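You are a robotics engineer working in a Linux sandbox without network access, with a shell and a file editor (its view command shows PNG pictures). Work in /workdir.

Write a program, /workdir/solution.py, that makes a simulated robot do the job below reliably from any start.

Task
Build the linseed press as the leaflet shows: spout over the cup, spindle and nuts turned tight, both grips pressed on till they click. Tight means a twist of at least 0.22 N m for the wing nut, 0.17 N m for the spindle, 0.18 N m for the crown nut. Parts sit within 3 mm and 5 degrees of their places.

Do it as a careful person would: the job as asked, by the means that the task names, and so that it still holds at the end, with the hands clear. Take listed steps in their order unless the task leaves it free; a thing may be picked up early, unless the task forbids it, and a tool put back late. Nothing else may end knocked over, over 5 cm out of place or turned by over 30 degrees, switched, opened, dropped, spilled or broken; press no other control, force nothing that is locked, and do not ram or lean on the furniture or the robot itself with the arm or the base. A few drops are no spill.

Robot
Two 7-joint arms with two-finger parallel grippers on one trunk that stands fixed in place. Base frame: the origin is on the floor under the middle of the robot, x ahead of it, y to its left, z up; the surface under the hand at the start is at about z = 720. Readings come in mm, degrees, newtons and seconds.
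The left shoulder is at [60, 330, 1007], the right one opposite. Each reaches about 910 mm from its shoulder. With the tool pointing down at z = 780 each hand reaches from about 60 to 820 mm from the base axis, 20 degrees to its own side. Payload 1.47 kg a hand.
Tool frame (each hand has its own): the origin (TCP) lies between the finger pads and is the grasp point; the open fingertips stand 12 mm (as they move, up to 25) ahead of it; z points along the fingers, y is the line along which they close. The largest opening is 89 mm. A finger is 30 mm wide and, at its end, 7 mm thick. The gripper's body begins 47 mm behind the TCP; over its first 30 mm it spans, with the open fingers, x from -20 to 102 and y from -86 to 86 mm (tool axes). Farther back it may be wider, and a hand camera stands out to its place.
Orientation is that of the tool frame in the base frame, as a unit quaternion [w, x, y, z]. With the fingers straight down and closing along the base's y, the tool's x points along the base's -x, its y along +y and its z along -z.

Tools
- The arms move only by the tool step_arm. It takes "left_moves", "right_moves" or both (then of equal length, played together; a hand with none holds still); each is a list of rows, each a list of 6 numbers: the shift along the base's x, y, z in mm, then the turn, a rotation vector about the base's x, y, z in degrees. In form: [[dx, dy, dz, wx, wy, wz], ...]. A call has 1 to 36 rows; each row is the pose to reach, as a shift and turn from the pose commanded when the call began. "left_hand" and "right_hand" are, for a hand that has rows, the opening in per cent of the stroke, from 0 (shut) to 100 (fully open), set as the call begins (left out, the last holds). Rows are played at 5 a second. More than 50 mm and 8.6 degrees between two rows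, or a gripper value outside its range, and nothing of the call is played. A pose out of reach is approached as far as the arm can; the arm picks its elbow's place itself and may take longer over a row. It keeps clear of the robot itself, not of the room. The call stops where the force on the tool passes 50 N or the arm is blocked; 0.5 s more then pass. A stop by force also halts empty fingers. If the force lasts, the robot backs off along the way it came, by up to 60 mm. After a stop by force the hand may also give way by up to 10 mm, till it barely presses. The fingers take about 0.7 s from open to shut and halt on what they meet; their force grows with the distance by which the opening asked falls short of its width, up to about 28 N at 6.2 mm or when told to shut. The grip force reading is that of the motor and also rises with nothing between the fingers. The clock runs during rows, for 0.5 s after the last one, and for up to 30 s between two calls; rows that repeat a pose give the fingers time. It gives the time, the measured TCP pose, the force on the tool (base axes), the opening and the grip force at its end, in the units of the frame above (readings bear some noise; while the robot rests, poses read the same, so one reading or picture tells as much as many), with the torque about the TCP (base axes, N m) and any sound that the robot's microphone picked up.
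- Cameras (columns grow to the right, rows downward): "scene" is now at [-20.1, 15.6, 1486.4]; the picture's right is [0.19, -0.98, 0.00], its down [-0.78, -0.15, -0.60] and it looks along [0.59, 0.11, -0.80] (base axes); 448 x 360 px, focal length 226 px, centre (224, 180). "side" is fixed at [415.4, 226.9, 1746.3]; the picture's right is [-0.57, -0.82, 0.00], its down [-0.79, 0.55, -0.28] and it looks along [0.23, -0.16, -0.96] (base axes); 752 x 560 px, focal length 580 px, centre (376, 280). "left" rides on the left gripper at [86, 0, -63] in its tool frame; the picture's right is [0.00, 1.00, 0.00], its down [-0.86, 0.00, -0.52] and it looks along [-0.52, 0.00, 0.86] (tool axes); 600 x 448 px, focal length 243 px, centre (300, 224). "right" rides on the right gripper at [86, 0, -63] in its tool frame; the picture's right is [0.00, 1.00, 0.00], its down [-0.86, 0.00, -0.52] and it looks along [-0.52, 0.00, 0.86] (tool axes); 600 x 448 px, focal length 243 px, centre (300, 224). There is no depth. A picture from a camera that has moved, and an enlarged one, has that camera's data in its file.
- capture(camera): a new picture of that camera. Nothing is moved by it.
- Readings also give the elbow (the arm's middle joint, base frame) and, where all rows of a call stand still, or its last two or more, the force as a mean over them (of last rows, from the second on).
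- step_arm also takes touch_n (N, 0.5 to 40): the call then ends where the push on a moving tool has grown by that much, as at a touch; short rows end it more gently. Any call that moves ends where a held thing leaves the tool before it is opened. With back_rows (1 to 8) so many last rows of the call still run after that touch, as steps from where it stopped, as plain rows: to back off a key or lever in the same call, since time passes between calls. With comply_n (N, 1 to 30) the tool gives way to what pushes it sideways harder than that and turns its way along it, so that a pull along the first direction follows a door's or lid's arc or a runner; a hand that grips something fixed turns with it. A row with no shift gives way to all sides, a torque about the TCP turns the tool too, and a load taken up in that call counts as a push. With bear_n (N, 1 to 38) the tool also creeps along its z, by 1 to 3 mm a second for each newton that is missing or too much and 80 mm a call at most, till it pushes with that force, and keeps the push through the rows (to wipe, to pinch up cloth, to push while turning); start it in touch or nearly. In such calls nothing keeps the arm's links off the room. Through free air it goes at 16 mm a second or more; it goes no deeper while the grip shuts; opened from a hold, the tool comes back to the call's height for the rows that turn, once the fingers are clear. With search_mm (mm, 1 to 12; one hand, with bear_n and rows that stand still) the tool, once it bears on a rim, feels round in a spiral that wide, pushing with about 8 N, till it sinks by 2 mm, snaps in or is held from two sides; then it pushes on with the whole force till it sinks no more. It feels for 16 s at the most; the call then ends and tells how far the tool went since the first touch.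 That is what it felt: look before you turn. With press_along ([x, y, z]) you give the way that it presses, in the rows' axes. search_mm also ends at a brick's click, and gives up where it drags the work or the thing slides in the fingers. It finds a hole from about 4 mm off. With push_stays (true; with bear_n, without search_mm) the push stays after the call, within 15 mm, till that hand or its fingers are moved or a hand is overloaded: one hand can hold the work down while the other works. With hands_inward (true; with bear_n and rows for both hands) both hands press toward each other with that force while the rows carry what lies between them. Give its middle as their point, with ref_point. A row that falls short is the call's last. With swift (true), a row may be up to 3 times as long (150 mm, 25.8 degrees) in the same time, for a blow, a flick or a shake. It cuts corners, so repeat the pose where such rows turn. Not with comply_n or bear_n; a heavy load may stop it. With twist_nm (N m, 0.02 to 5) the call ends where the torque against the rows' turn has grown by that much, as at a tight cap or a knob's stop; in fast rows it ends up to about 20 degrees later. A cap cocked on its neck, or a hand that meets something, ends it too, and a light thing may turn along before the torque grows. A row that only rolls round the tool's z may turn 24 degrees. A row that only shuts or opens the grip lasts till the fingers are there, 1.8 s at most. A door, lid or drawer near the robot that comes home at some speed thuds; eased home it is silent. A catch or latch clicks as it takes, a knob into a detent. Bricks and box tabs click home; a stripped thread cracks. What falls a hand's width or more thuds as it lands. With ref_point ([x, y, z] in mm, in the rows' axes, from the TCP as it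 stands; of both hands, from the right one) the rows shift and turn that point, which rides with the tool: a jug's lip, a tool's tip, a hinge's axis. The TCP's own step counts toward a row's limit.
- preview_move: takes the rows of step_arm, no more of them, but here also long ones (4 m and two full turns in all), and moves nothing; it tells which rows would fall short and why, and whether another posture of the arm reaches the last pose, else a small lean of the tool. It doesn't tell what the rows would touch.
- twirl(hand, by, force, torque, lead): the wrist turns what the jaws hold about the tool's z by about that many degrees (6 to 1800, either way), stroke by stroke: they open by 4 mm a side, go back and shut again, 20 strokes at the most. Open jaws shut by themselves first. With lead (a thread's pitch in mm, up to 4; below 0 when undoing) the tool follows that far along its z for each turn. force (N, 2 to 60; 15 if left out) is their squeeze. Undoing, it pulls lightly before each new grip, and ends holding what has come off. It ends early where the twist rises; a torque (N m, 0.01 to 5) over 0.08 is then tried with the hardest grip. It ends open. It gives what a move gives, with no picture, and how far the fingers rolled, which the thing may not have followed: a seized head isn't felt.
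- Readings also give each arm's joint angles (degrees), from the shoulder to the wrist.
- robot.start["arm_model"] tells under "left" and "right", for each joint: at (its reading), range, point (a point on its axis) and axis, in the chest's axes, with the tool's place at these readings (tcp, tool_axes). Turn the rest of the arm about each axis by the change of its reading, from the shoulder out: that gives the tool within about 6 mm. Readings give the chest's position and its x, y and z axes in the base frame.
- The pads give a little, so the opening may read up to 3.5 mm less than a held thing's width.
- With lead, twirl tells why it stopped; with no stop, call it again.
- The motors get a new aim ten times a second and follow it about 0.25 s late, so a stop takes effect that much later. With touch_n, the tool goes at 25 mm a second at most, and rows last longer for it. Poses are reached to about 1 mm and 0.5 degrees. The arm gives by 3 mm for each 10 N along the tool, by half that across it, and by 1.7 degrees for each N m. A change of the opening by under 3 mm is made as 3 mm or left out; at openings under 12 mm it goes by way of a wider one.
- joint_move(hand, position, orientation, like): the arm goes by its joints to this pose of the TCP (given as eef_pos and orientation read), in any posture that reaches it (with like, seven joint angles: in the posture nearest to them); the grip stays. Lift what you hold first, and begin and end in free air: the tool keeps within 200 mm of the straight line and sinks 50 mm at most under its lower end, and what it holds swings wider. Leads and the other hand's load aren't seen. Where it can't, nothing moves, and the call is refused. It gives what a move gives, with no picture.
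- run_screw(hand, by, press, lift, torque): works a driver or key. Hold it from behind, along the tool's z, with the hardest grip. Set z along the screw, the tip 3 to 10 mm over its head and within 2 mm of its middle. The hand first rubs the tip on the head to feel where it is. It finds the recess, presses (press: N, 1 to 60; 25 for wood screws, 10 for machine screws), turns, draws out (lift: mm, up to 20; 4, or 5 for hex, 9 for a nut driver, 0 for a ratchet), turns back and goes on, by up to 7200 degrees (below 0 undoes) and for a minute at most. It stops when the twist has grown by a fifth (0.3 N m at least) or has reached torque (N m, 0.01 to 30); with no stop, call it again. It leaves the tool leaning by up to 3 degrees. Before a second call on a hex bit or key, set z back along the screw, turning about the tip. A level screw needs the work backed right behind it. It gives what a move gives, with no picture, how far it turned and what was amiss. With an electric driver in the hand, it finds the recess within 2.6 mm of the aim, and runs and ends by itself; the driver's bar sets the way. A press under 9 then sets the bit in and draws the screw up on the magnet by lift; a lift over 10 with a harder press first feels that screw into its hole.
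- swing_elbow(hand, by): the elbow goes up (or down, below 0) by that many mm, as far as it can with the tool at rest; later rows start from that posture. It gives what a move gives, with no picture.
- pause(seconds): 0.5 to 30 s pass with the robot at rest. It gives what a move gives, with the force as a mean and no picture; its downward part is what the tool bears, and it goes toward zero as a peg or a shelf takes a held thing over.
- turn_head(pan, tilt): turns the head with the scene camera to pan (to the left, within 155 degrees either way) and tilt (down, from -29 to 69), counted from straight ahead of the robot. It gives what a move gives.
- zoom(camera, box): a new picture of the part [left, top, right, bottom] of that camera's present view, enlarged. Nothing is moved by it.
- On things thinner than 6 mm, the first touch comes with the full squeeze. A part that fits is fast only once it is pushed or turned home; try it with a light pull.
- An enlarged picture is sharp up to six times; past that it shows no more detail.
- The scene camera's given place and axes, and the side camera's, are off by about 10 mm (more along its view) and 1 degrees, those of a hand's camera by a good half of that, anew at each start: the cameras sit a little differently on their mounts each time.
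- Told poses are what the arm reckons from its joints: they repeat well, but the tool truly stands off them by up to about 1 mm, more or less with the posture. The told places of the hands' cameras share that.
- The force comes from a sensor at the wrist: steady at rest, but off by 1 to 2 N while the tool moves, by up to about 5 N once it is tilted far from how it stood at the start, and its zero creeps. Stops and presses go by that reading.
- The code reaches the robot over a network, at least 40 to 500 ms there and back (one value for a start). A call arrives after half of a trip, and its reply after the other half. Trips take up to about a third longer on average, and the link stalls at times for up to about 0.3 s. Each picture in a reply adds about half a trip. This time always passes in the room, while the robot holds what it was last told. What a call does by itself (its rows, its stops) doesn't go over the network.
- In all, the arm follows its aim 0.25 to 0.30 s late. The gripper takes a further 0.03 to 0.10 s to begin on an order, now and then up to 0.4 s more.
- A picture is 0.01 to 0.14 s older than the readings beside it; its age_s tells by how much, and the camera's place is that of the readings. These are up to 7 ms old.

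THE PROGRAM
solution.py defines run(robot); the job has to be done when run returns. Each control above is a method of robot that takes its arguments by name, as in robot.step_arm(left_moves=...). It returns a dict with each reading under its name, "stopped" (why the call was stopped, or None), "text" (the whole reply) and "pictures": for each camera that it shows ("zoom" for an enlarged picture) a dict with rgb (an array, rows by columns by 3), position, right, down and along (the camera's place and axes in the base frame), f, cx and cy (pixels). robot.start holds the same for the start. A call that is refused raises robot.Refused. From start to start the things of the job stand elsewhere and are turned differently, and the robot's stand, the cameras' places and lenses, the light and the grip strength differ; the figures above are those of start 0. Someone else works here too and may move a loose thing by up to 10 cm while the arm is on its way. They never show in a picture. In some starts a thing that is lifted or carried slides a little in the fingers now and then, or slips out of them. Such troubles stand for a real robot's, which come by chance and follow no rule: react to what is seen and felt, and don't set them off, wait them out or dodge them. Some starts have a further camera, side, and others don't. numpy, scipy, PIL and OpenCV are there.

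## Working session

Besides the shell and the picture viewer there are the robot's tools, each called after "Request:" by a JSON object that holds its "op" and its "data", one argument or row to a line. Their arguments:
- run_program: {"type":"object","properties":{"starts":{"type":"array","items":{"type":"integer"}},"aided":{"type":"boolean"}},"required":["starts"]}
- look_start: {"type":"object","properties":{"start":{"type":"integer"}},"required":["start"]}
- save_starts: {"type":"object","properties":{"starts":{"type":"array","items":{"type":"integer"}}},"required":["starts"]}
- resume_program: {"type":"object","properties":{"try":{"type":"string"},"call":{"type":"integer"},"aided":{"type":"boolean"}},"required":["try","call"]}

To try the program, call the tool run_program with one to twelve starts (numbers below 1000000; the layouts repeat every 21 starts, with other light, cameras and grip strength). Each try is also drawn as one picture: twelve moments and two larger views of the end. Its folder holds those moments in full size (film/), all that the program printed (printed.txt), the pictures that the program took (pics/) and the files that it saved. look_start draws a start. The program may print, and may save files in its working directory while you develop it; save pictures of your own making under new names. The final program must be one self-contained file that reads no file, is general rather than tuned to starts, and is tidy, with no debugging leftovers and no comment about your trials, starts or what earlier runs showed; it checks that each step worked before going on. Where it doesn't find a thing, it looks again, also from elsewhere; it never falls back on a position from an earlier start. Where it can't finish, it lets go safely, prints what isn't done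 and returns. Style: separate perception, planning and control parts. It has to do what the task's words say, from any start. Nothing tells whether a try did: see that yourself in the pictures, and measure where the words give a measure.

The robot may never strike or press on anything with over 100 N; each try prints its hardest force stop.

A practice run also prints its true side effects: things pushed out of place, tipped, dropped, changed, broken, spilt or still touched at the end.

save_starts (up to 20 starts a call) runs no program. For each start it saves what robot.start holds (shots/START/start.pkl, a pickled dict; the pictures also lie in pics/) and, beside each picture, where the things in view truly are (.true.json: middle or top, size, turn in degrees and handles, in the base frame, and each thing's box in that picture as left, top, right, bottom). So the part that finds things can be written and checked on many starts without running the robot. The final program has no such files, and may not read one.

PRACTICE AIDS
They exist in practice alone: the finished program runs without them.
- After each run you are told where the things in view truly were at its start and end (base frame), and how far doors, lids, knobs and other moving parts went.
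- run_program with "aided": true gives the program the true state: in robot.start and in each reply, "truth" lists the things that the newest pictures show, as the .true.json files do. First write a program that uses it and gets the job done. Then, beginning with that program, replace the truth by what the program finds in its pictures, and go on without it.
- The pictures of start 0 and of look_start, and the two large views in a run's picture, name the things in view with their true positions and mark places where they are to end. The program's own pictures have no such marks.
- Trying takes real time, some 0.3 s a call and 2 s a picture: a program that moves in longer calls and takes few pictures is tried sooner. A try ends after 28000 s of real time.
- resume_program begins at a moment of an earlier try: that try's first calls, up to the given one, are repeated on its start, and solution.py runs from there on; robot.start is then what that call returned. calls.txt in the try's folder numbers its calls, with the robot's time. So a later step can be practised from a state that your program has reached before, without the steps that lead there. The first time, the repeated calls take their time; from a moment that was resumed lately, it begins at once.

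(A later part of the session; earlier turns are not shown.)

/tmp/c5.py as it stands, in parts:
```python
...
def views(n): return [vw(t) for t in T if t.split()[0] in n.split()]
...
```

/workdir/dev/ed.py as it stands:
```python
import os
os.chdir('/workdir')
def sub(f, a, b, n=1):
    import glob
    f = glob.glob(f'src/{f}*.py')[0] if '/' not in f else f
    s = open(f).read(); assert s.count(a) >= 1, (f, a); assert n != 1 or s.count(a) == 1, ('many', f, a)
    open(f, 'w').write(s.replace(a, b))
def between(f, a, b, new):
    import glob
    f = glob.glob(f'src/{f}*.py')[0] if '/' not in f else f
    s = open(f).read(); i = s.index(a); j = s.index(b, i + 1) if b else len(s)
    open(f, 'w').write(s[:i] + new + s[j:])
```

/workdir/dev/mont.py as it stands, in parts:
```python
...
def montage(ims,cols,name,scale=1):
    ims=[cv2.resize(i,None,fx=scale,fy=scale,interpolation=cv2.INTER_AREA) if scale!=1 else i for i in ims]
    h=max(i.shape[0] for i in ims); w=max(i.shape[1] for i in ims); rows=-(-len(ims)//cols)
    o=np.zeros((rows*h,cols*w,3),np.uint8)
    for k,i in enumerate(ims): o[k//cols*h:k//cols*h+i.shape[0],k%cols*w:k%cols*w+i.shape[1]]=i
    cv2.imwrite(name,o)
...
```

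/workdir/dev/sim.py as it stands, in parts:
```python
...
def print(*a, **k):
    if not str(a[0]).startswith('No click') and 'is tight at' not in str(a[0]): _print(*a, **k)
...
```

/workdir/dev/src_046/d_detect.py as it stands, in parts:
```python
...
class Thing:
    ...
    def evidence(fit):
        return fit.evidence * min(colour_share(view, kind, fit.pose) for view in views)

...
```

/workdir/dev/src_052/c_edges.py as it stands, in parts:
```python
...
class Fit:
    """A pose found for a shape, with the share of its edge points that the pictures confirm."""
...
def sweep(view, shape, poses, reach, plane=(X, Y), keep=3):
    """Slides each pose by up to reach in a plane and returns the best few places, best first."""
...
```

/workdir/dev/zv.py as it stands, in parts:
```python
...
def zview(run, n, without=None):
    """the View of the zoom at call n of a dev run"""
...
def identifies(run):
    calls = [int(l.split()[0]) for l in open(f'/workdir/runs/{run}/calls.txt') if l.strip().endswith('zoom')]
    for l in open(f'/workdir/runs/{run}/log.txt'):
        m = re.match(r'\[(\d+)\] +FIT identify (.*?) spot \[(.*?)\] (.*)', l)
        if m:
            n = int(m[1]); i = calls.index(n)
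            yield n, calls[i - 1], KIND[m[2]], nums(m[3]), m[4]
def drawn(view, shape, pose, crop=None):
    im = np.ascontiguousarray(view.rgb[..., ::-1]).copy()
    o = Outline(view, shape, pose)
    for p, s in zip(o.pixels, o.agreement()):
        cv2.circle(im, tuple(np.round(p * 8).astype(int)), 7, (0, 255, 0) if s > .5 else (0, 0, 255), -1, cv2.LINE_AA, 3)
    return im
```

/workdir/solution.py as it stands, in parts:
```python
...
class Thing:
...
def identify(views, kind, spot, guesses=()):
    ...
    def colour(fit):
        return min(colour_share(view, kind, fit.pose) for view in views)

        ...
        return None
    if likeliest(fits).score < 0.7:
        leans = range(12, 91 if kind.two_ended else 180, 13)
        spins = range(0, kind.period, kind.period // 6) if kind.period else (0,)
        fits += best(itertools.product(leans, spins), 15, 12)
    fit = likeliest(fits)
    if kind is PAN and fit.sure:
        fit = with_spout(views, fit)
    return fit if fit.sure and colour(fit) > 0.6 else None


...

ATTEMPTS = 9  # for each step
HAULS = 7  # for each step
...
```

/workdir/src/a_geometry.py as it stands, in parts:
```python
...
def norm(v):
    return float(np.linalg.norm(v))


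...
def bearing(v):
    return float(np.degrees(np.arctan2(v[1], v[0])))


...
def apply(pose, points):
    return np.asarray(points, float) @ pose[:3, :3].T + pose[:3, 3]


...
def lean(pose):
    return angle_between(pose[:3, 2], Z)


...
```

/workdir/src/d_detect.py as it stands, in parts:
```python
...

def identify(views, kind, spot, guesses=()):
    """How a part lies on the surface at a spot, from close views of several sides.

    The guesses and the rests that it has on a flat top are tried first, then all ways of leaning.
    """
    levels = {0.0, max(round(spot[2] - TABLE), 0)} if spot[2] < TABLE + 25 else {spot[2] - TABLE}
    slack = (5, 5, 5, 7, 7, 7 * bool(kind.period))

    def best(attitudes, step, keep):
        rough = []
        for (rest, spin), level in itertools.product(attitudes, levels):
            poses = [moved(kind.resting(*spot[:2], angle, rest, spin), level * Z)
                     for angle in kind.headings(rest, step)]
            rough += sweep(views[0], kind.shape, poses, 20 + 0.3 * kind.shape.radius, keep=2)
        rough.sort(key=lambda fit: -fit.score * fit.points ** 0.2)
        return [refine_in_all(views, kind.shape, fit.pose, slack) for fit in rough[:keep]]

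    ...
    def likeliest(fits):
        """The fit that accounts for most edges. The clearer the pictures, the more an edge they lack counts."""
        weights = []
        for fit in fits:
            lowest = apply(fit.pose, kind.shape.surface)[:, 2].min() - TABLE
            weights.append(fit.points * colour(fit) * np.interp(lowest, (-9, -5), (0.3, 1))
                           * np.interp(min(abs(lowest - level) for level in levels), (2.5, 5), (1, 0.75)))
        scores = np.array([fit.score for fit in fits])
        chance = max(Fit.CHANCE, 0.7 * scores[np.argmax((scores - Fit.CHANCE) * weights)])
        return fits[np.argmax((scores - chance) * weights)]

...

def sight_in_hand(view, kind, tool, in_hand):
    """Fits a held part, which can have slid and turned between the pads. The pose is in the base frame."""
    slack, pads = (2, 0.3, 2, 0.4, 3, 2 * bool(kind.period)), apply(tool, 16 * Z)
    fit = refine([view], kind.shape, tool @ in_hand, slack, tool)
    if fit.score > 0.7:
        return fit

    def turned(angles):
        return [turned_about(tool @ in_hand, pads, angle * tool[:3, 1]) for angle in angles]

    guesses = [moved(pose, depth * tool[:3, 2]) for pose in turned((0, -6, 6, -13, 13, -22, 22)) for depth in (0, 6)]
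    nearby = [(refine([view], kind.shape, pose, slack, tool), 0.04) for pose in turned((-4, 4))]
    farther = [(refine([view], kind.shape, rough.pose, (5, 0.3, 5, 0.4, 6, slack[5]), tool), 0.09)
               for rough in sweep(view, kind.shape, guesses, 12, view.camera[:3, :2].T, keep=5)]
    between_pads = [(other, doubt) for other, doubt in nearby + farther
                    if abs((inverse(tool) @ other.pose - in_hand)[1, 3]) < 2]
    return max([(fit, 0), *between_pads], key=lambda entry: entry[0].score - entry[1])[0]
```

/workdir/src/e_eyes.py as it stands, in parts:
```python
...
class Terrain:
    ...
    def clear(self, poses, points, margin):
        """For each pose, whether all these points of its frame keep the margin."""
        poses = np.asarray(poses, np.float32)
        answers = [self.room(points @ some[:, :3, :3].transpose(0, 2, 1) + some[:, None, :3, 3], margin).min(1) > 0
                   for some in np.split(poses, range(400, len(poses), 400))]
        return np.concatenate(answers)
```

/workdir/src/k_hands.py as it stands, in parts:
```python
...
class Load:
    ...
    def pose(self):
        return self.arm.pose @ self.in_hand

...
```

```bash
cd /workdir && cat > /tmp/e3.py <<'EOF'
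exec(open('/workdir/dev/ed.py').read())
s=open('src/d_detect.py').read()
open('/tmp/old_identify.py','w').write(s[s.index('def identify'):s.index('def sight_in_hand')].replace('def identify','def old_identify'))
sub('d_', '''            rough += sweep(views[0], kind.shape, poses, 20 + 0.3 * kind.shape.radius, keep=2)
''', '''            for one_way_round in (poses[:len(poses) // 2], poses[len(poses) // 2:]):
                rough += sweep(views[0], kind.shape, one_way_round, 20 + 0.3 * kind.shape.radius, keep=2)
''')
sub('d_', '''        chance = max(Fit.CHANCE, 0.7 * scores[np.argmax((scores - Fit.CHANCE) * weights)])
''', '''        evidence = (scores - Fit.CHANCE) * weights
        chance = max([Fit.CHANCE, *0.75 * scores[evidence > 0.6 * evidence.max()]])
''')
EOF
python3 /tmp/e3.py
cat > /tmp/t26.py <<'EOF'
exec(open('/workdir/dev/zv.py').read())
exec(open('/tmp/old_identify.py').read())
runs=[os.path.basename(os.path.dirname(f)) for f in sorted(glob.glob('/workdir/runs/*/log.txt')) if os.path.isdir(os.path.dirname(f)+'/pics')]
part=int(sys.argv[1]); k=0; same=0
for run in runs:
    for n,m,kind,spot,txt in identifies(run):
        k+=1
        if k%2!=part: continue
        try: views=[zview(run,m,kind),zview(run,n,kind)]
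        except Exception as e: print(run,n,'skip',repr(e)[:50]); continue
        a,b=old_identify(views,kind,spot),identify(views,kind,spot)
        d=lambda f: f and f'{f.score:.2f}/{f.points} lean {lean(f.pose):.0f} at {apply(f.pose,kind.shape.middle).round()} dir {bearing(f.pose[:3,2]):.0f}'
        if (a is None and b is None) or (a and b and norm(apply(a.pose,kind.shape.middle)-apply(b.pose,kind.shape.middle))<1.5 and (abs if kind.two_ended else float)(a.pose[:3,2]@b.pose[:3,2])>.99): same+=1
        else: print(run,n,kind.name,d(a),'->',d(b),flush=True)
print('same',same)
EOF
export OMP_NUM_THREADS=1 OPENBLAS_NUM_THREADS=1; (timeout 570 python3 /tmp/t26.py 0 > /tmp/o0.txt 2>&1 & timeout 570 python3 /tmp/t26.py 1 > /tmp/o1.txt 2>&1; wait); sort -k3,3 /tmp/o0.txt /tmp/o1.txt | cut -c1-170
```

```text
(no output)
```

```bash
cd /workdir && N=110 W=170 ./lg 054_start429 1000 1250 'TROUBLE|PLAN|STEP|identify|LOWER|PRINT|TIGHTEN|FIT (line_up|check|reach)|click' | grep -v "read_turn"; grep "read_turn" runs/054_start429/log.txt | awk '{k=$1; s=$5+0; if(!(k in b)||s>b[k]){b[k]=s;l[k]=$NF}} END{for(k in b)print k,b[k],l[k]}' | sort -t[ -k2 -n
```

```text
[1014] FIT identify crown nut spot [417.22 -48.84 720.] 0.88 n=377 mid [419.7 -54.48 729.1] lean 178
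[1014] PLAN crown nut 0.0s None
[1014] PLAN crown nut 2.4s (left 26.5 lean 58 30 tcp [-15.0 0.0 -4.0] w 26.8 from [420.0 -55.0 741.0] to [470.0 -105.0 733.0] 90 42.8 38.8)
[1029] PLAN crown nut 0.2s (left 15.1 lean 60 30 tcp [-15.0 0.0 23.0] w 26.8 from [470.0 -105.0 733.0] to [612.0 44.0 928.0] 0 42.8 38.8)
[1046] FIT line_up guide 0.74 n=140 at [612.7 45.4 849.6] d [0.9 1.4 0.9] w [0. 0. 0.]
[1049] LOWER True 5.1 (short 6.3)
[1055] FIT reach_for crown nut 0.78 n=290 at [612.7 44.8 935.1] d [0.6 -0.9 1.] w [1.6 2.8 -0.]
[1101] TIGHTEN 0.36
[1101] PRINT The crown nut is tight at 0.36 N m.
[1105] FIT check crown nut 0.81 n=288 at [612.7 44.8 929.1] d [1.2 0.2 1.3] w [2.6 1.5 -0.]
[1105] =========== STEP 18 grip cpu 50 wall 3363
[1112] PLAN grip 0.1s (left 16.2 lean 45 45 tcp [-18.0 0.0 37.0] w 23 from [378.0 51.0 731.0] to [600.0 94.0 927.0] 0 39.0 35.0)
[1112] PLAN grip 0.1s (left 16.1 lean 60 30 tcp [-15.0 0.0 38.0] w 23 from [425.0 137.0 731.0] to [600.0 94.0 927.0] 0 39.0 35.0)
[1125] FIT line_up bar 0.75 n=682 at [612.8 44.9 916.7] d [-0.1 1.4 0.8] w [0. 0. -0.1]
[1128] LOWER True 2.3 (short 2.5)
[1135] FIT reach_for grip 0.93 n=317 at [600.1 95.5 929.9] d [0. -0.1 0.5] w [-0. -0.2 -0.]
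[1146] FIT check grip 0.95 n=320 at [599.6 95.3 928.7] d [-0.2 1.4 1.8] w [-0.1 -0.2 -0.]
[1146] =========== STEP 19 grip cpu 54 wall 3464
[1153] PLAN grip 0.1s (right 15.3 lean 30 60 tcp [19.0 0.0 34.0] w 23 from [378.0 51.0 731.0] to [626.0 -7.0 927.0] 0 39.0 35.0)
[1169] FIT line_up bar 0.74 n=287 at [611.9 45. 915.9] d [-1. 1.4 -0.] w [0. 0. -0.]
[1172] LOWER True 2.8 (short 2.5)
[1179] FIT reach_for grip 0.91 n=315 at [625.3 -4.8 929.8] d [0.3 0.7 0.4] w [0. -0.2 -0.]
[1190] FIT check grip 0.89 n=314 at [625.4 -5. 928.5] d [-0.7 1.7 1.6] w [0. -0.2 0.]
[1203] PRINT The press is built.
[1204] PRINT yaws [-71.8 -75.4]
[1224] FIT reach_for crown nut 0.79 n=288 at [612.5 45. 929.1] d [1.4 0.7 1.2] w [1.3 3. 0.]
[1232] TIGHTEN 0.34
[1232] PRINT The crown nut is tight at 0.34 N m.
[1242] PRINT yaws [-71.8 -75.0]
[1248] PRINT The press is built.
[1249] PRINT off 1.4 1.0 0.0 0.0 1.0 1.0
[1249] PRINT done 20 calls 1249 cpu 66 wall 3678 [897:crown nut slipped out 916:crown nut is not 974:crown nut does not 987:crown nut does not 998:crown nut does not]
[850] 0.73 108.2
[1112] 0.77 104.6
[1153] 0.75 -75.3
[1197] 0.71 -75.4
[1219] 0.76 -68.2
[1242] 0.72 105.0
```

```bash
cd /workdir && sed -i "s/>.99): same+=1/>.99): same+=1; print('ok',k,run,n,kind.name,d(b),flush=True)/; s/^for run in runs:/for run in runs[::-1]:/" /tmp/t26.py && export OMP_NUM_THREADS=1 OPENBLAS_NUM_THREADS=1; (python3 /tmp/t26.py 0 > /tmp/o0.txt 2>&1 & python3 /tmp/t26.py 1 > /tmp/o1.txt 2>&1; wait); grep -c "^ok" /tmp/o0.txt /tmp/o1.txt; grep -hv "^ok" /tmp/o0.txt /tmp/o1.txt | cut -c1-170; grep -h "crown" /tmp/o0.txt /tmp/o1.txt | cut -c1-120
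```

```text
Still running in the background as job /tmp/bash_jobs.1000/ad607b4b9d77 (pid 9964).
```

```bash
cd /workdir; cat /tmp/bash_jobs.1000/ad607b4b9d77/rc 2>/dev/null; pgrep -af t26.py; grep -c "^ok" /tmp/o0.txt /tmp/o1.txt; grep -hv "^ok" /tmp/o0.txt /tmp/o1.txt | cut -c1-170; grep -h "crown" /tmp/o0.txt /tmp/o1.txt | cut -c1-120; tail -qn1 /tmp/o0.txt /tmp/o1.txt
```

```text
0
/tmp/o0.txt:79
/tmp/o1.txt:80
046_start214 556 wing nut 0.51/174 lean 87 at [556. -89. 797.] dir -93 -> 0.79/85 lean 3 at [555. -71. 791.] dir 156
same 79
049_start327 96 pan None -> 0.64/402 lean 167 at [722. 139. 722.] dir 71
same 80
ok 4 054_start429 925 crown nut None
ok 6 054_start429 1014 crown nut 0.86/376 lean 178 at [420. -54. 729.] dir 111
ok 8 050_start326 849 crown nut 0.84/381 lean 178 at [423.  84. 728.] dir -128
ok 10 050_start326 965 crown nut 0.88/327 lean 180 at [415.  74. 729.] dir 90
ok 26 049_start326 775 crown nut 0.88/233 lean 3 at [569. 307. 729.] dir -29
ok 122 046_start210 790 crown nut 0.76/349 lean 84 at [ 639. -227.  735.] dir 49
ok 3 054_start429 913 crown nut 0.84/305 lean 86 at [702. 160. 734.] dir 48
ok 5 054_start429 938 crown nut 0.82/287 lean 85 at [748. 189. 734.] dir 42
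ok 7 051_start326 849 crown nut 0.83/369 lean 178 at [423.  81. 728.] dir -128
ok 9 050_start326 905 crown nut 0.77/234 lean 2 at [463. 134. 732.] dir 102
ok 25 049_start326 763 crown nut None
ok 121 046_start210 778 crown nut None
same 79
same 80
```

```bash
cd /workdir && cat > /tmp/t27.py <<'EOF'
exec(open('/workdir/dev/zv.py').read())
ALL=[]
_r=refine_in_all
def refine_in_all(*a):
    f=_r(*a); ALL.append(f); return f
ims=[]
for run,N in (('046_start214',556),('049_start327',96),('050_start326',905)):
    for n,m,kind,spot,txt in identifies(run):
        if n!=N: continue
        views=[zview(run,m,kind),zview(run,n,kind)]; ALL.clear()
        fit=identify(views,kind,spot); print(run,n,spot,txt)
        print('   ',[(round(f.score,2),f.points,round(lean(f.pose)),round(f.pose[2,3])) for f in sorted(ALL,key=lambda f:-f.evidence)[:8]])
        for v in views: ims+= [np.ascontiguousarray(v.rgb[...,::-1]), drawn(v,kind.shape,fit.pose)]
montage(ims,4,'/tmp/m.png',.6)
EOF
python3 /tmp/t27.py; N=14 W=170 ./lg 049_start327 80 125 'TROUBLE|identify|HINTS'
```

```text
046_start214 556 [537.86 -81.11 777.  ] NONE
    [(0.79, 85, 3, 781), (0.43, 220, 129, 785), (0.4, 350, 110, 786), (0.39, 324, 90, 783), (0.38, 340, 97, 784), (0.37, 386, 6, 774), (0.39, 189, 89, 788), (0.39, 184, 174, 791)]
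049_start327 96 [722.32  60.82 720.  ] NONE
    [(0.64, 402, 167, 729), (0.63, 402, 167, 729), (0.63, 402, 167, 729), (0.63, 402, 167, 729), (0.63, 402, 167, 729), (0.59, 404, 167, 729), (0.58, 404, 167, 729), (0.56, 398, 167, 728)]
050_start326 905 [460. 135. 720.] 0.85 n=235 mid [460.45 135.37 734.72] lean 2
    [(0.72, 334, 178, 737), (0.77, 234, 2, 722), (0.77, 234, 2, 722), (0.35, 274, 69, 727), (0.31, 387, 115, 732), (0.3, 364, 86, 733), (0.26, 418, 159, 739), (0.23, 386, 95, 733)]
[88] TROUBLE the pan is not where it was
[96] FIT identify pan spot [722.32 60.82 720.] NONE
[102] HINTS [[721.0 138.0 720.0] [734.0 432.0 720.0]]
[108] FIT identify pan spot [721.06 138.24 720.] 0.89 n=972 mid [721.56 137.26 729.67] lean 0
[115] TROUBLE the pan slipped out of the fingers
[125] FIT identify pan spot [721.12 138.09 720.] 0.89 n=975 mid [720.8 137.83 729.73] lean 0
```

View /tmp/m.png

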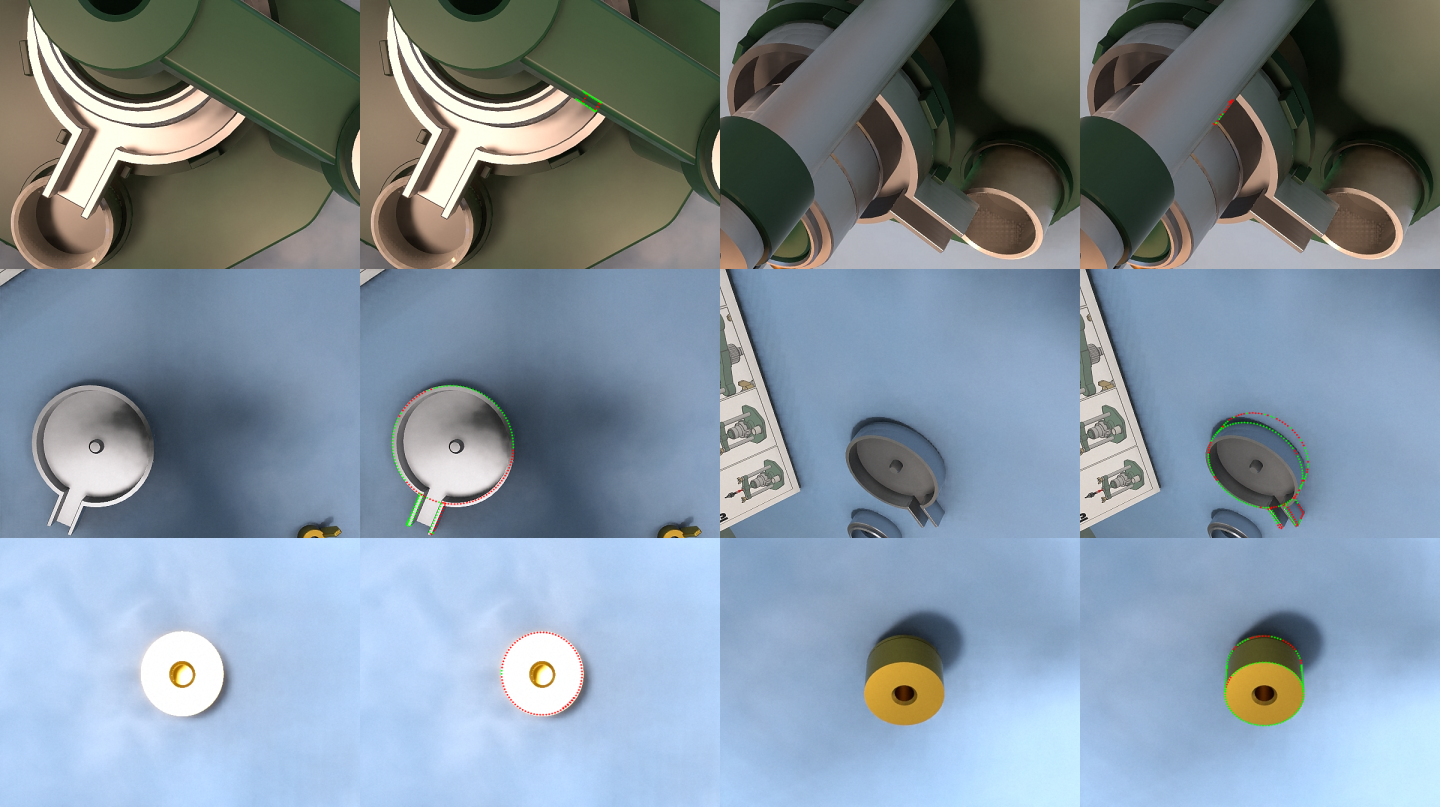

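```bash
cd /workdir && grep -h "FIT identify" runs/*/log.txt | grep -v NONE | sed -E 's/.*identify (.*) spot \[[^]]*\] ([0-9.]+) n=([0-9]+) mid \[([^]]*)\] lean ([0-9]+)/\3 \1 \2 lean \5 at \4/' | sort -n | head -24; grep -h "FIT identify" runs/*/log.txt | grep -vc NONE
```

```text
140 spindle 0.51 lean 47 at  606.61 -114.53  766.67
162 spindle 0.52 lean 113 at  609.37 -111.81  741.53
177 wing nut 0.56 lean 94 at 542.58 -73.56 741.27
231 crown nut 0.88 lean 1 at 415.47  74.92 734.  
232 grip 0.88 lean 1 at 564.2    5.49 945.43
235 crown nut 0.85 lean 2 at 460.45 135.37 734.72
235 crown nut 0.93 lean 1 at 564.8  124.36 731.21
235 grip 0.88 lean 1 at 666.69  71.12 945.89
235 grip 0.91 lean 1 at 668.44  70.23 945.56
235 grip 0.92 lean 1 at 667.5   70.34 945.63
235 grip 0.93 lean 1 at 668.45  70.39 946.1 
236 grip 0.90 lean 1 at 564.04   5.47 945.14
239 grip 0.91 lean 1 at 668.03  70.35 945.7 
239 grip 0.92 lean 1 at 667.45  70.68 945.73
239 grip 0.92 lean 1 at 667.98  70.49 945.83
240 pillar 0.89 lean 0 at  732.87 -196.84  797.72
241 grip 0.90 lean 1 at 667.12  71.05 945.87
244 grip 0.90 lean 1 at 669.21  69.9  945.86
248 grip 0.91 lean 1 at 669.11  69.65 945.58
254 grip 0.78 lean 1 at 513.18 173.57 734.96
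259 grip 0.80 lean 2 at 564.73   4.36 944.12
260 grip 0.84 lean 1 at 564.78   4.43 944.35
265 pillar 0.93 lean 0 at  728.77 -247.73  794.41
270 crown nut 0.90 lean 2 at 436.81 224.39 730.27
352
```

```bash
cd /workdir && python3 - <<'EOF'
exec(open('/workdir/dev/ed.py').read())
sub('d_', "    return fit if fit.sure and colour(fit) > 0.6 else None", "    return fit if fit.sure and fit.points > 130 and colour(fit) > 0.6 else None")
sub('m_', "ATTEMPTS = 9 ", "ATTEMPTS = 14 ")
EOF
awk 'length>120' src/*.py; ./mk final && python3 -m pyflakes solution.py 2>&1 | head; grep -n "open(\|LOG\|truth\|pickle" solution.py | head; cp -r src dev/src_055; cp solution.py dev/solution_055.py; rm -rf runs/040_*/pics runs/046_start21[0-3]/pics
```

```text
python3.13: No module named pyflakes
```

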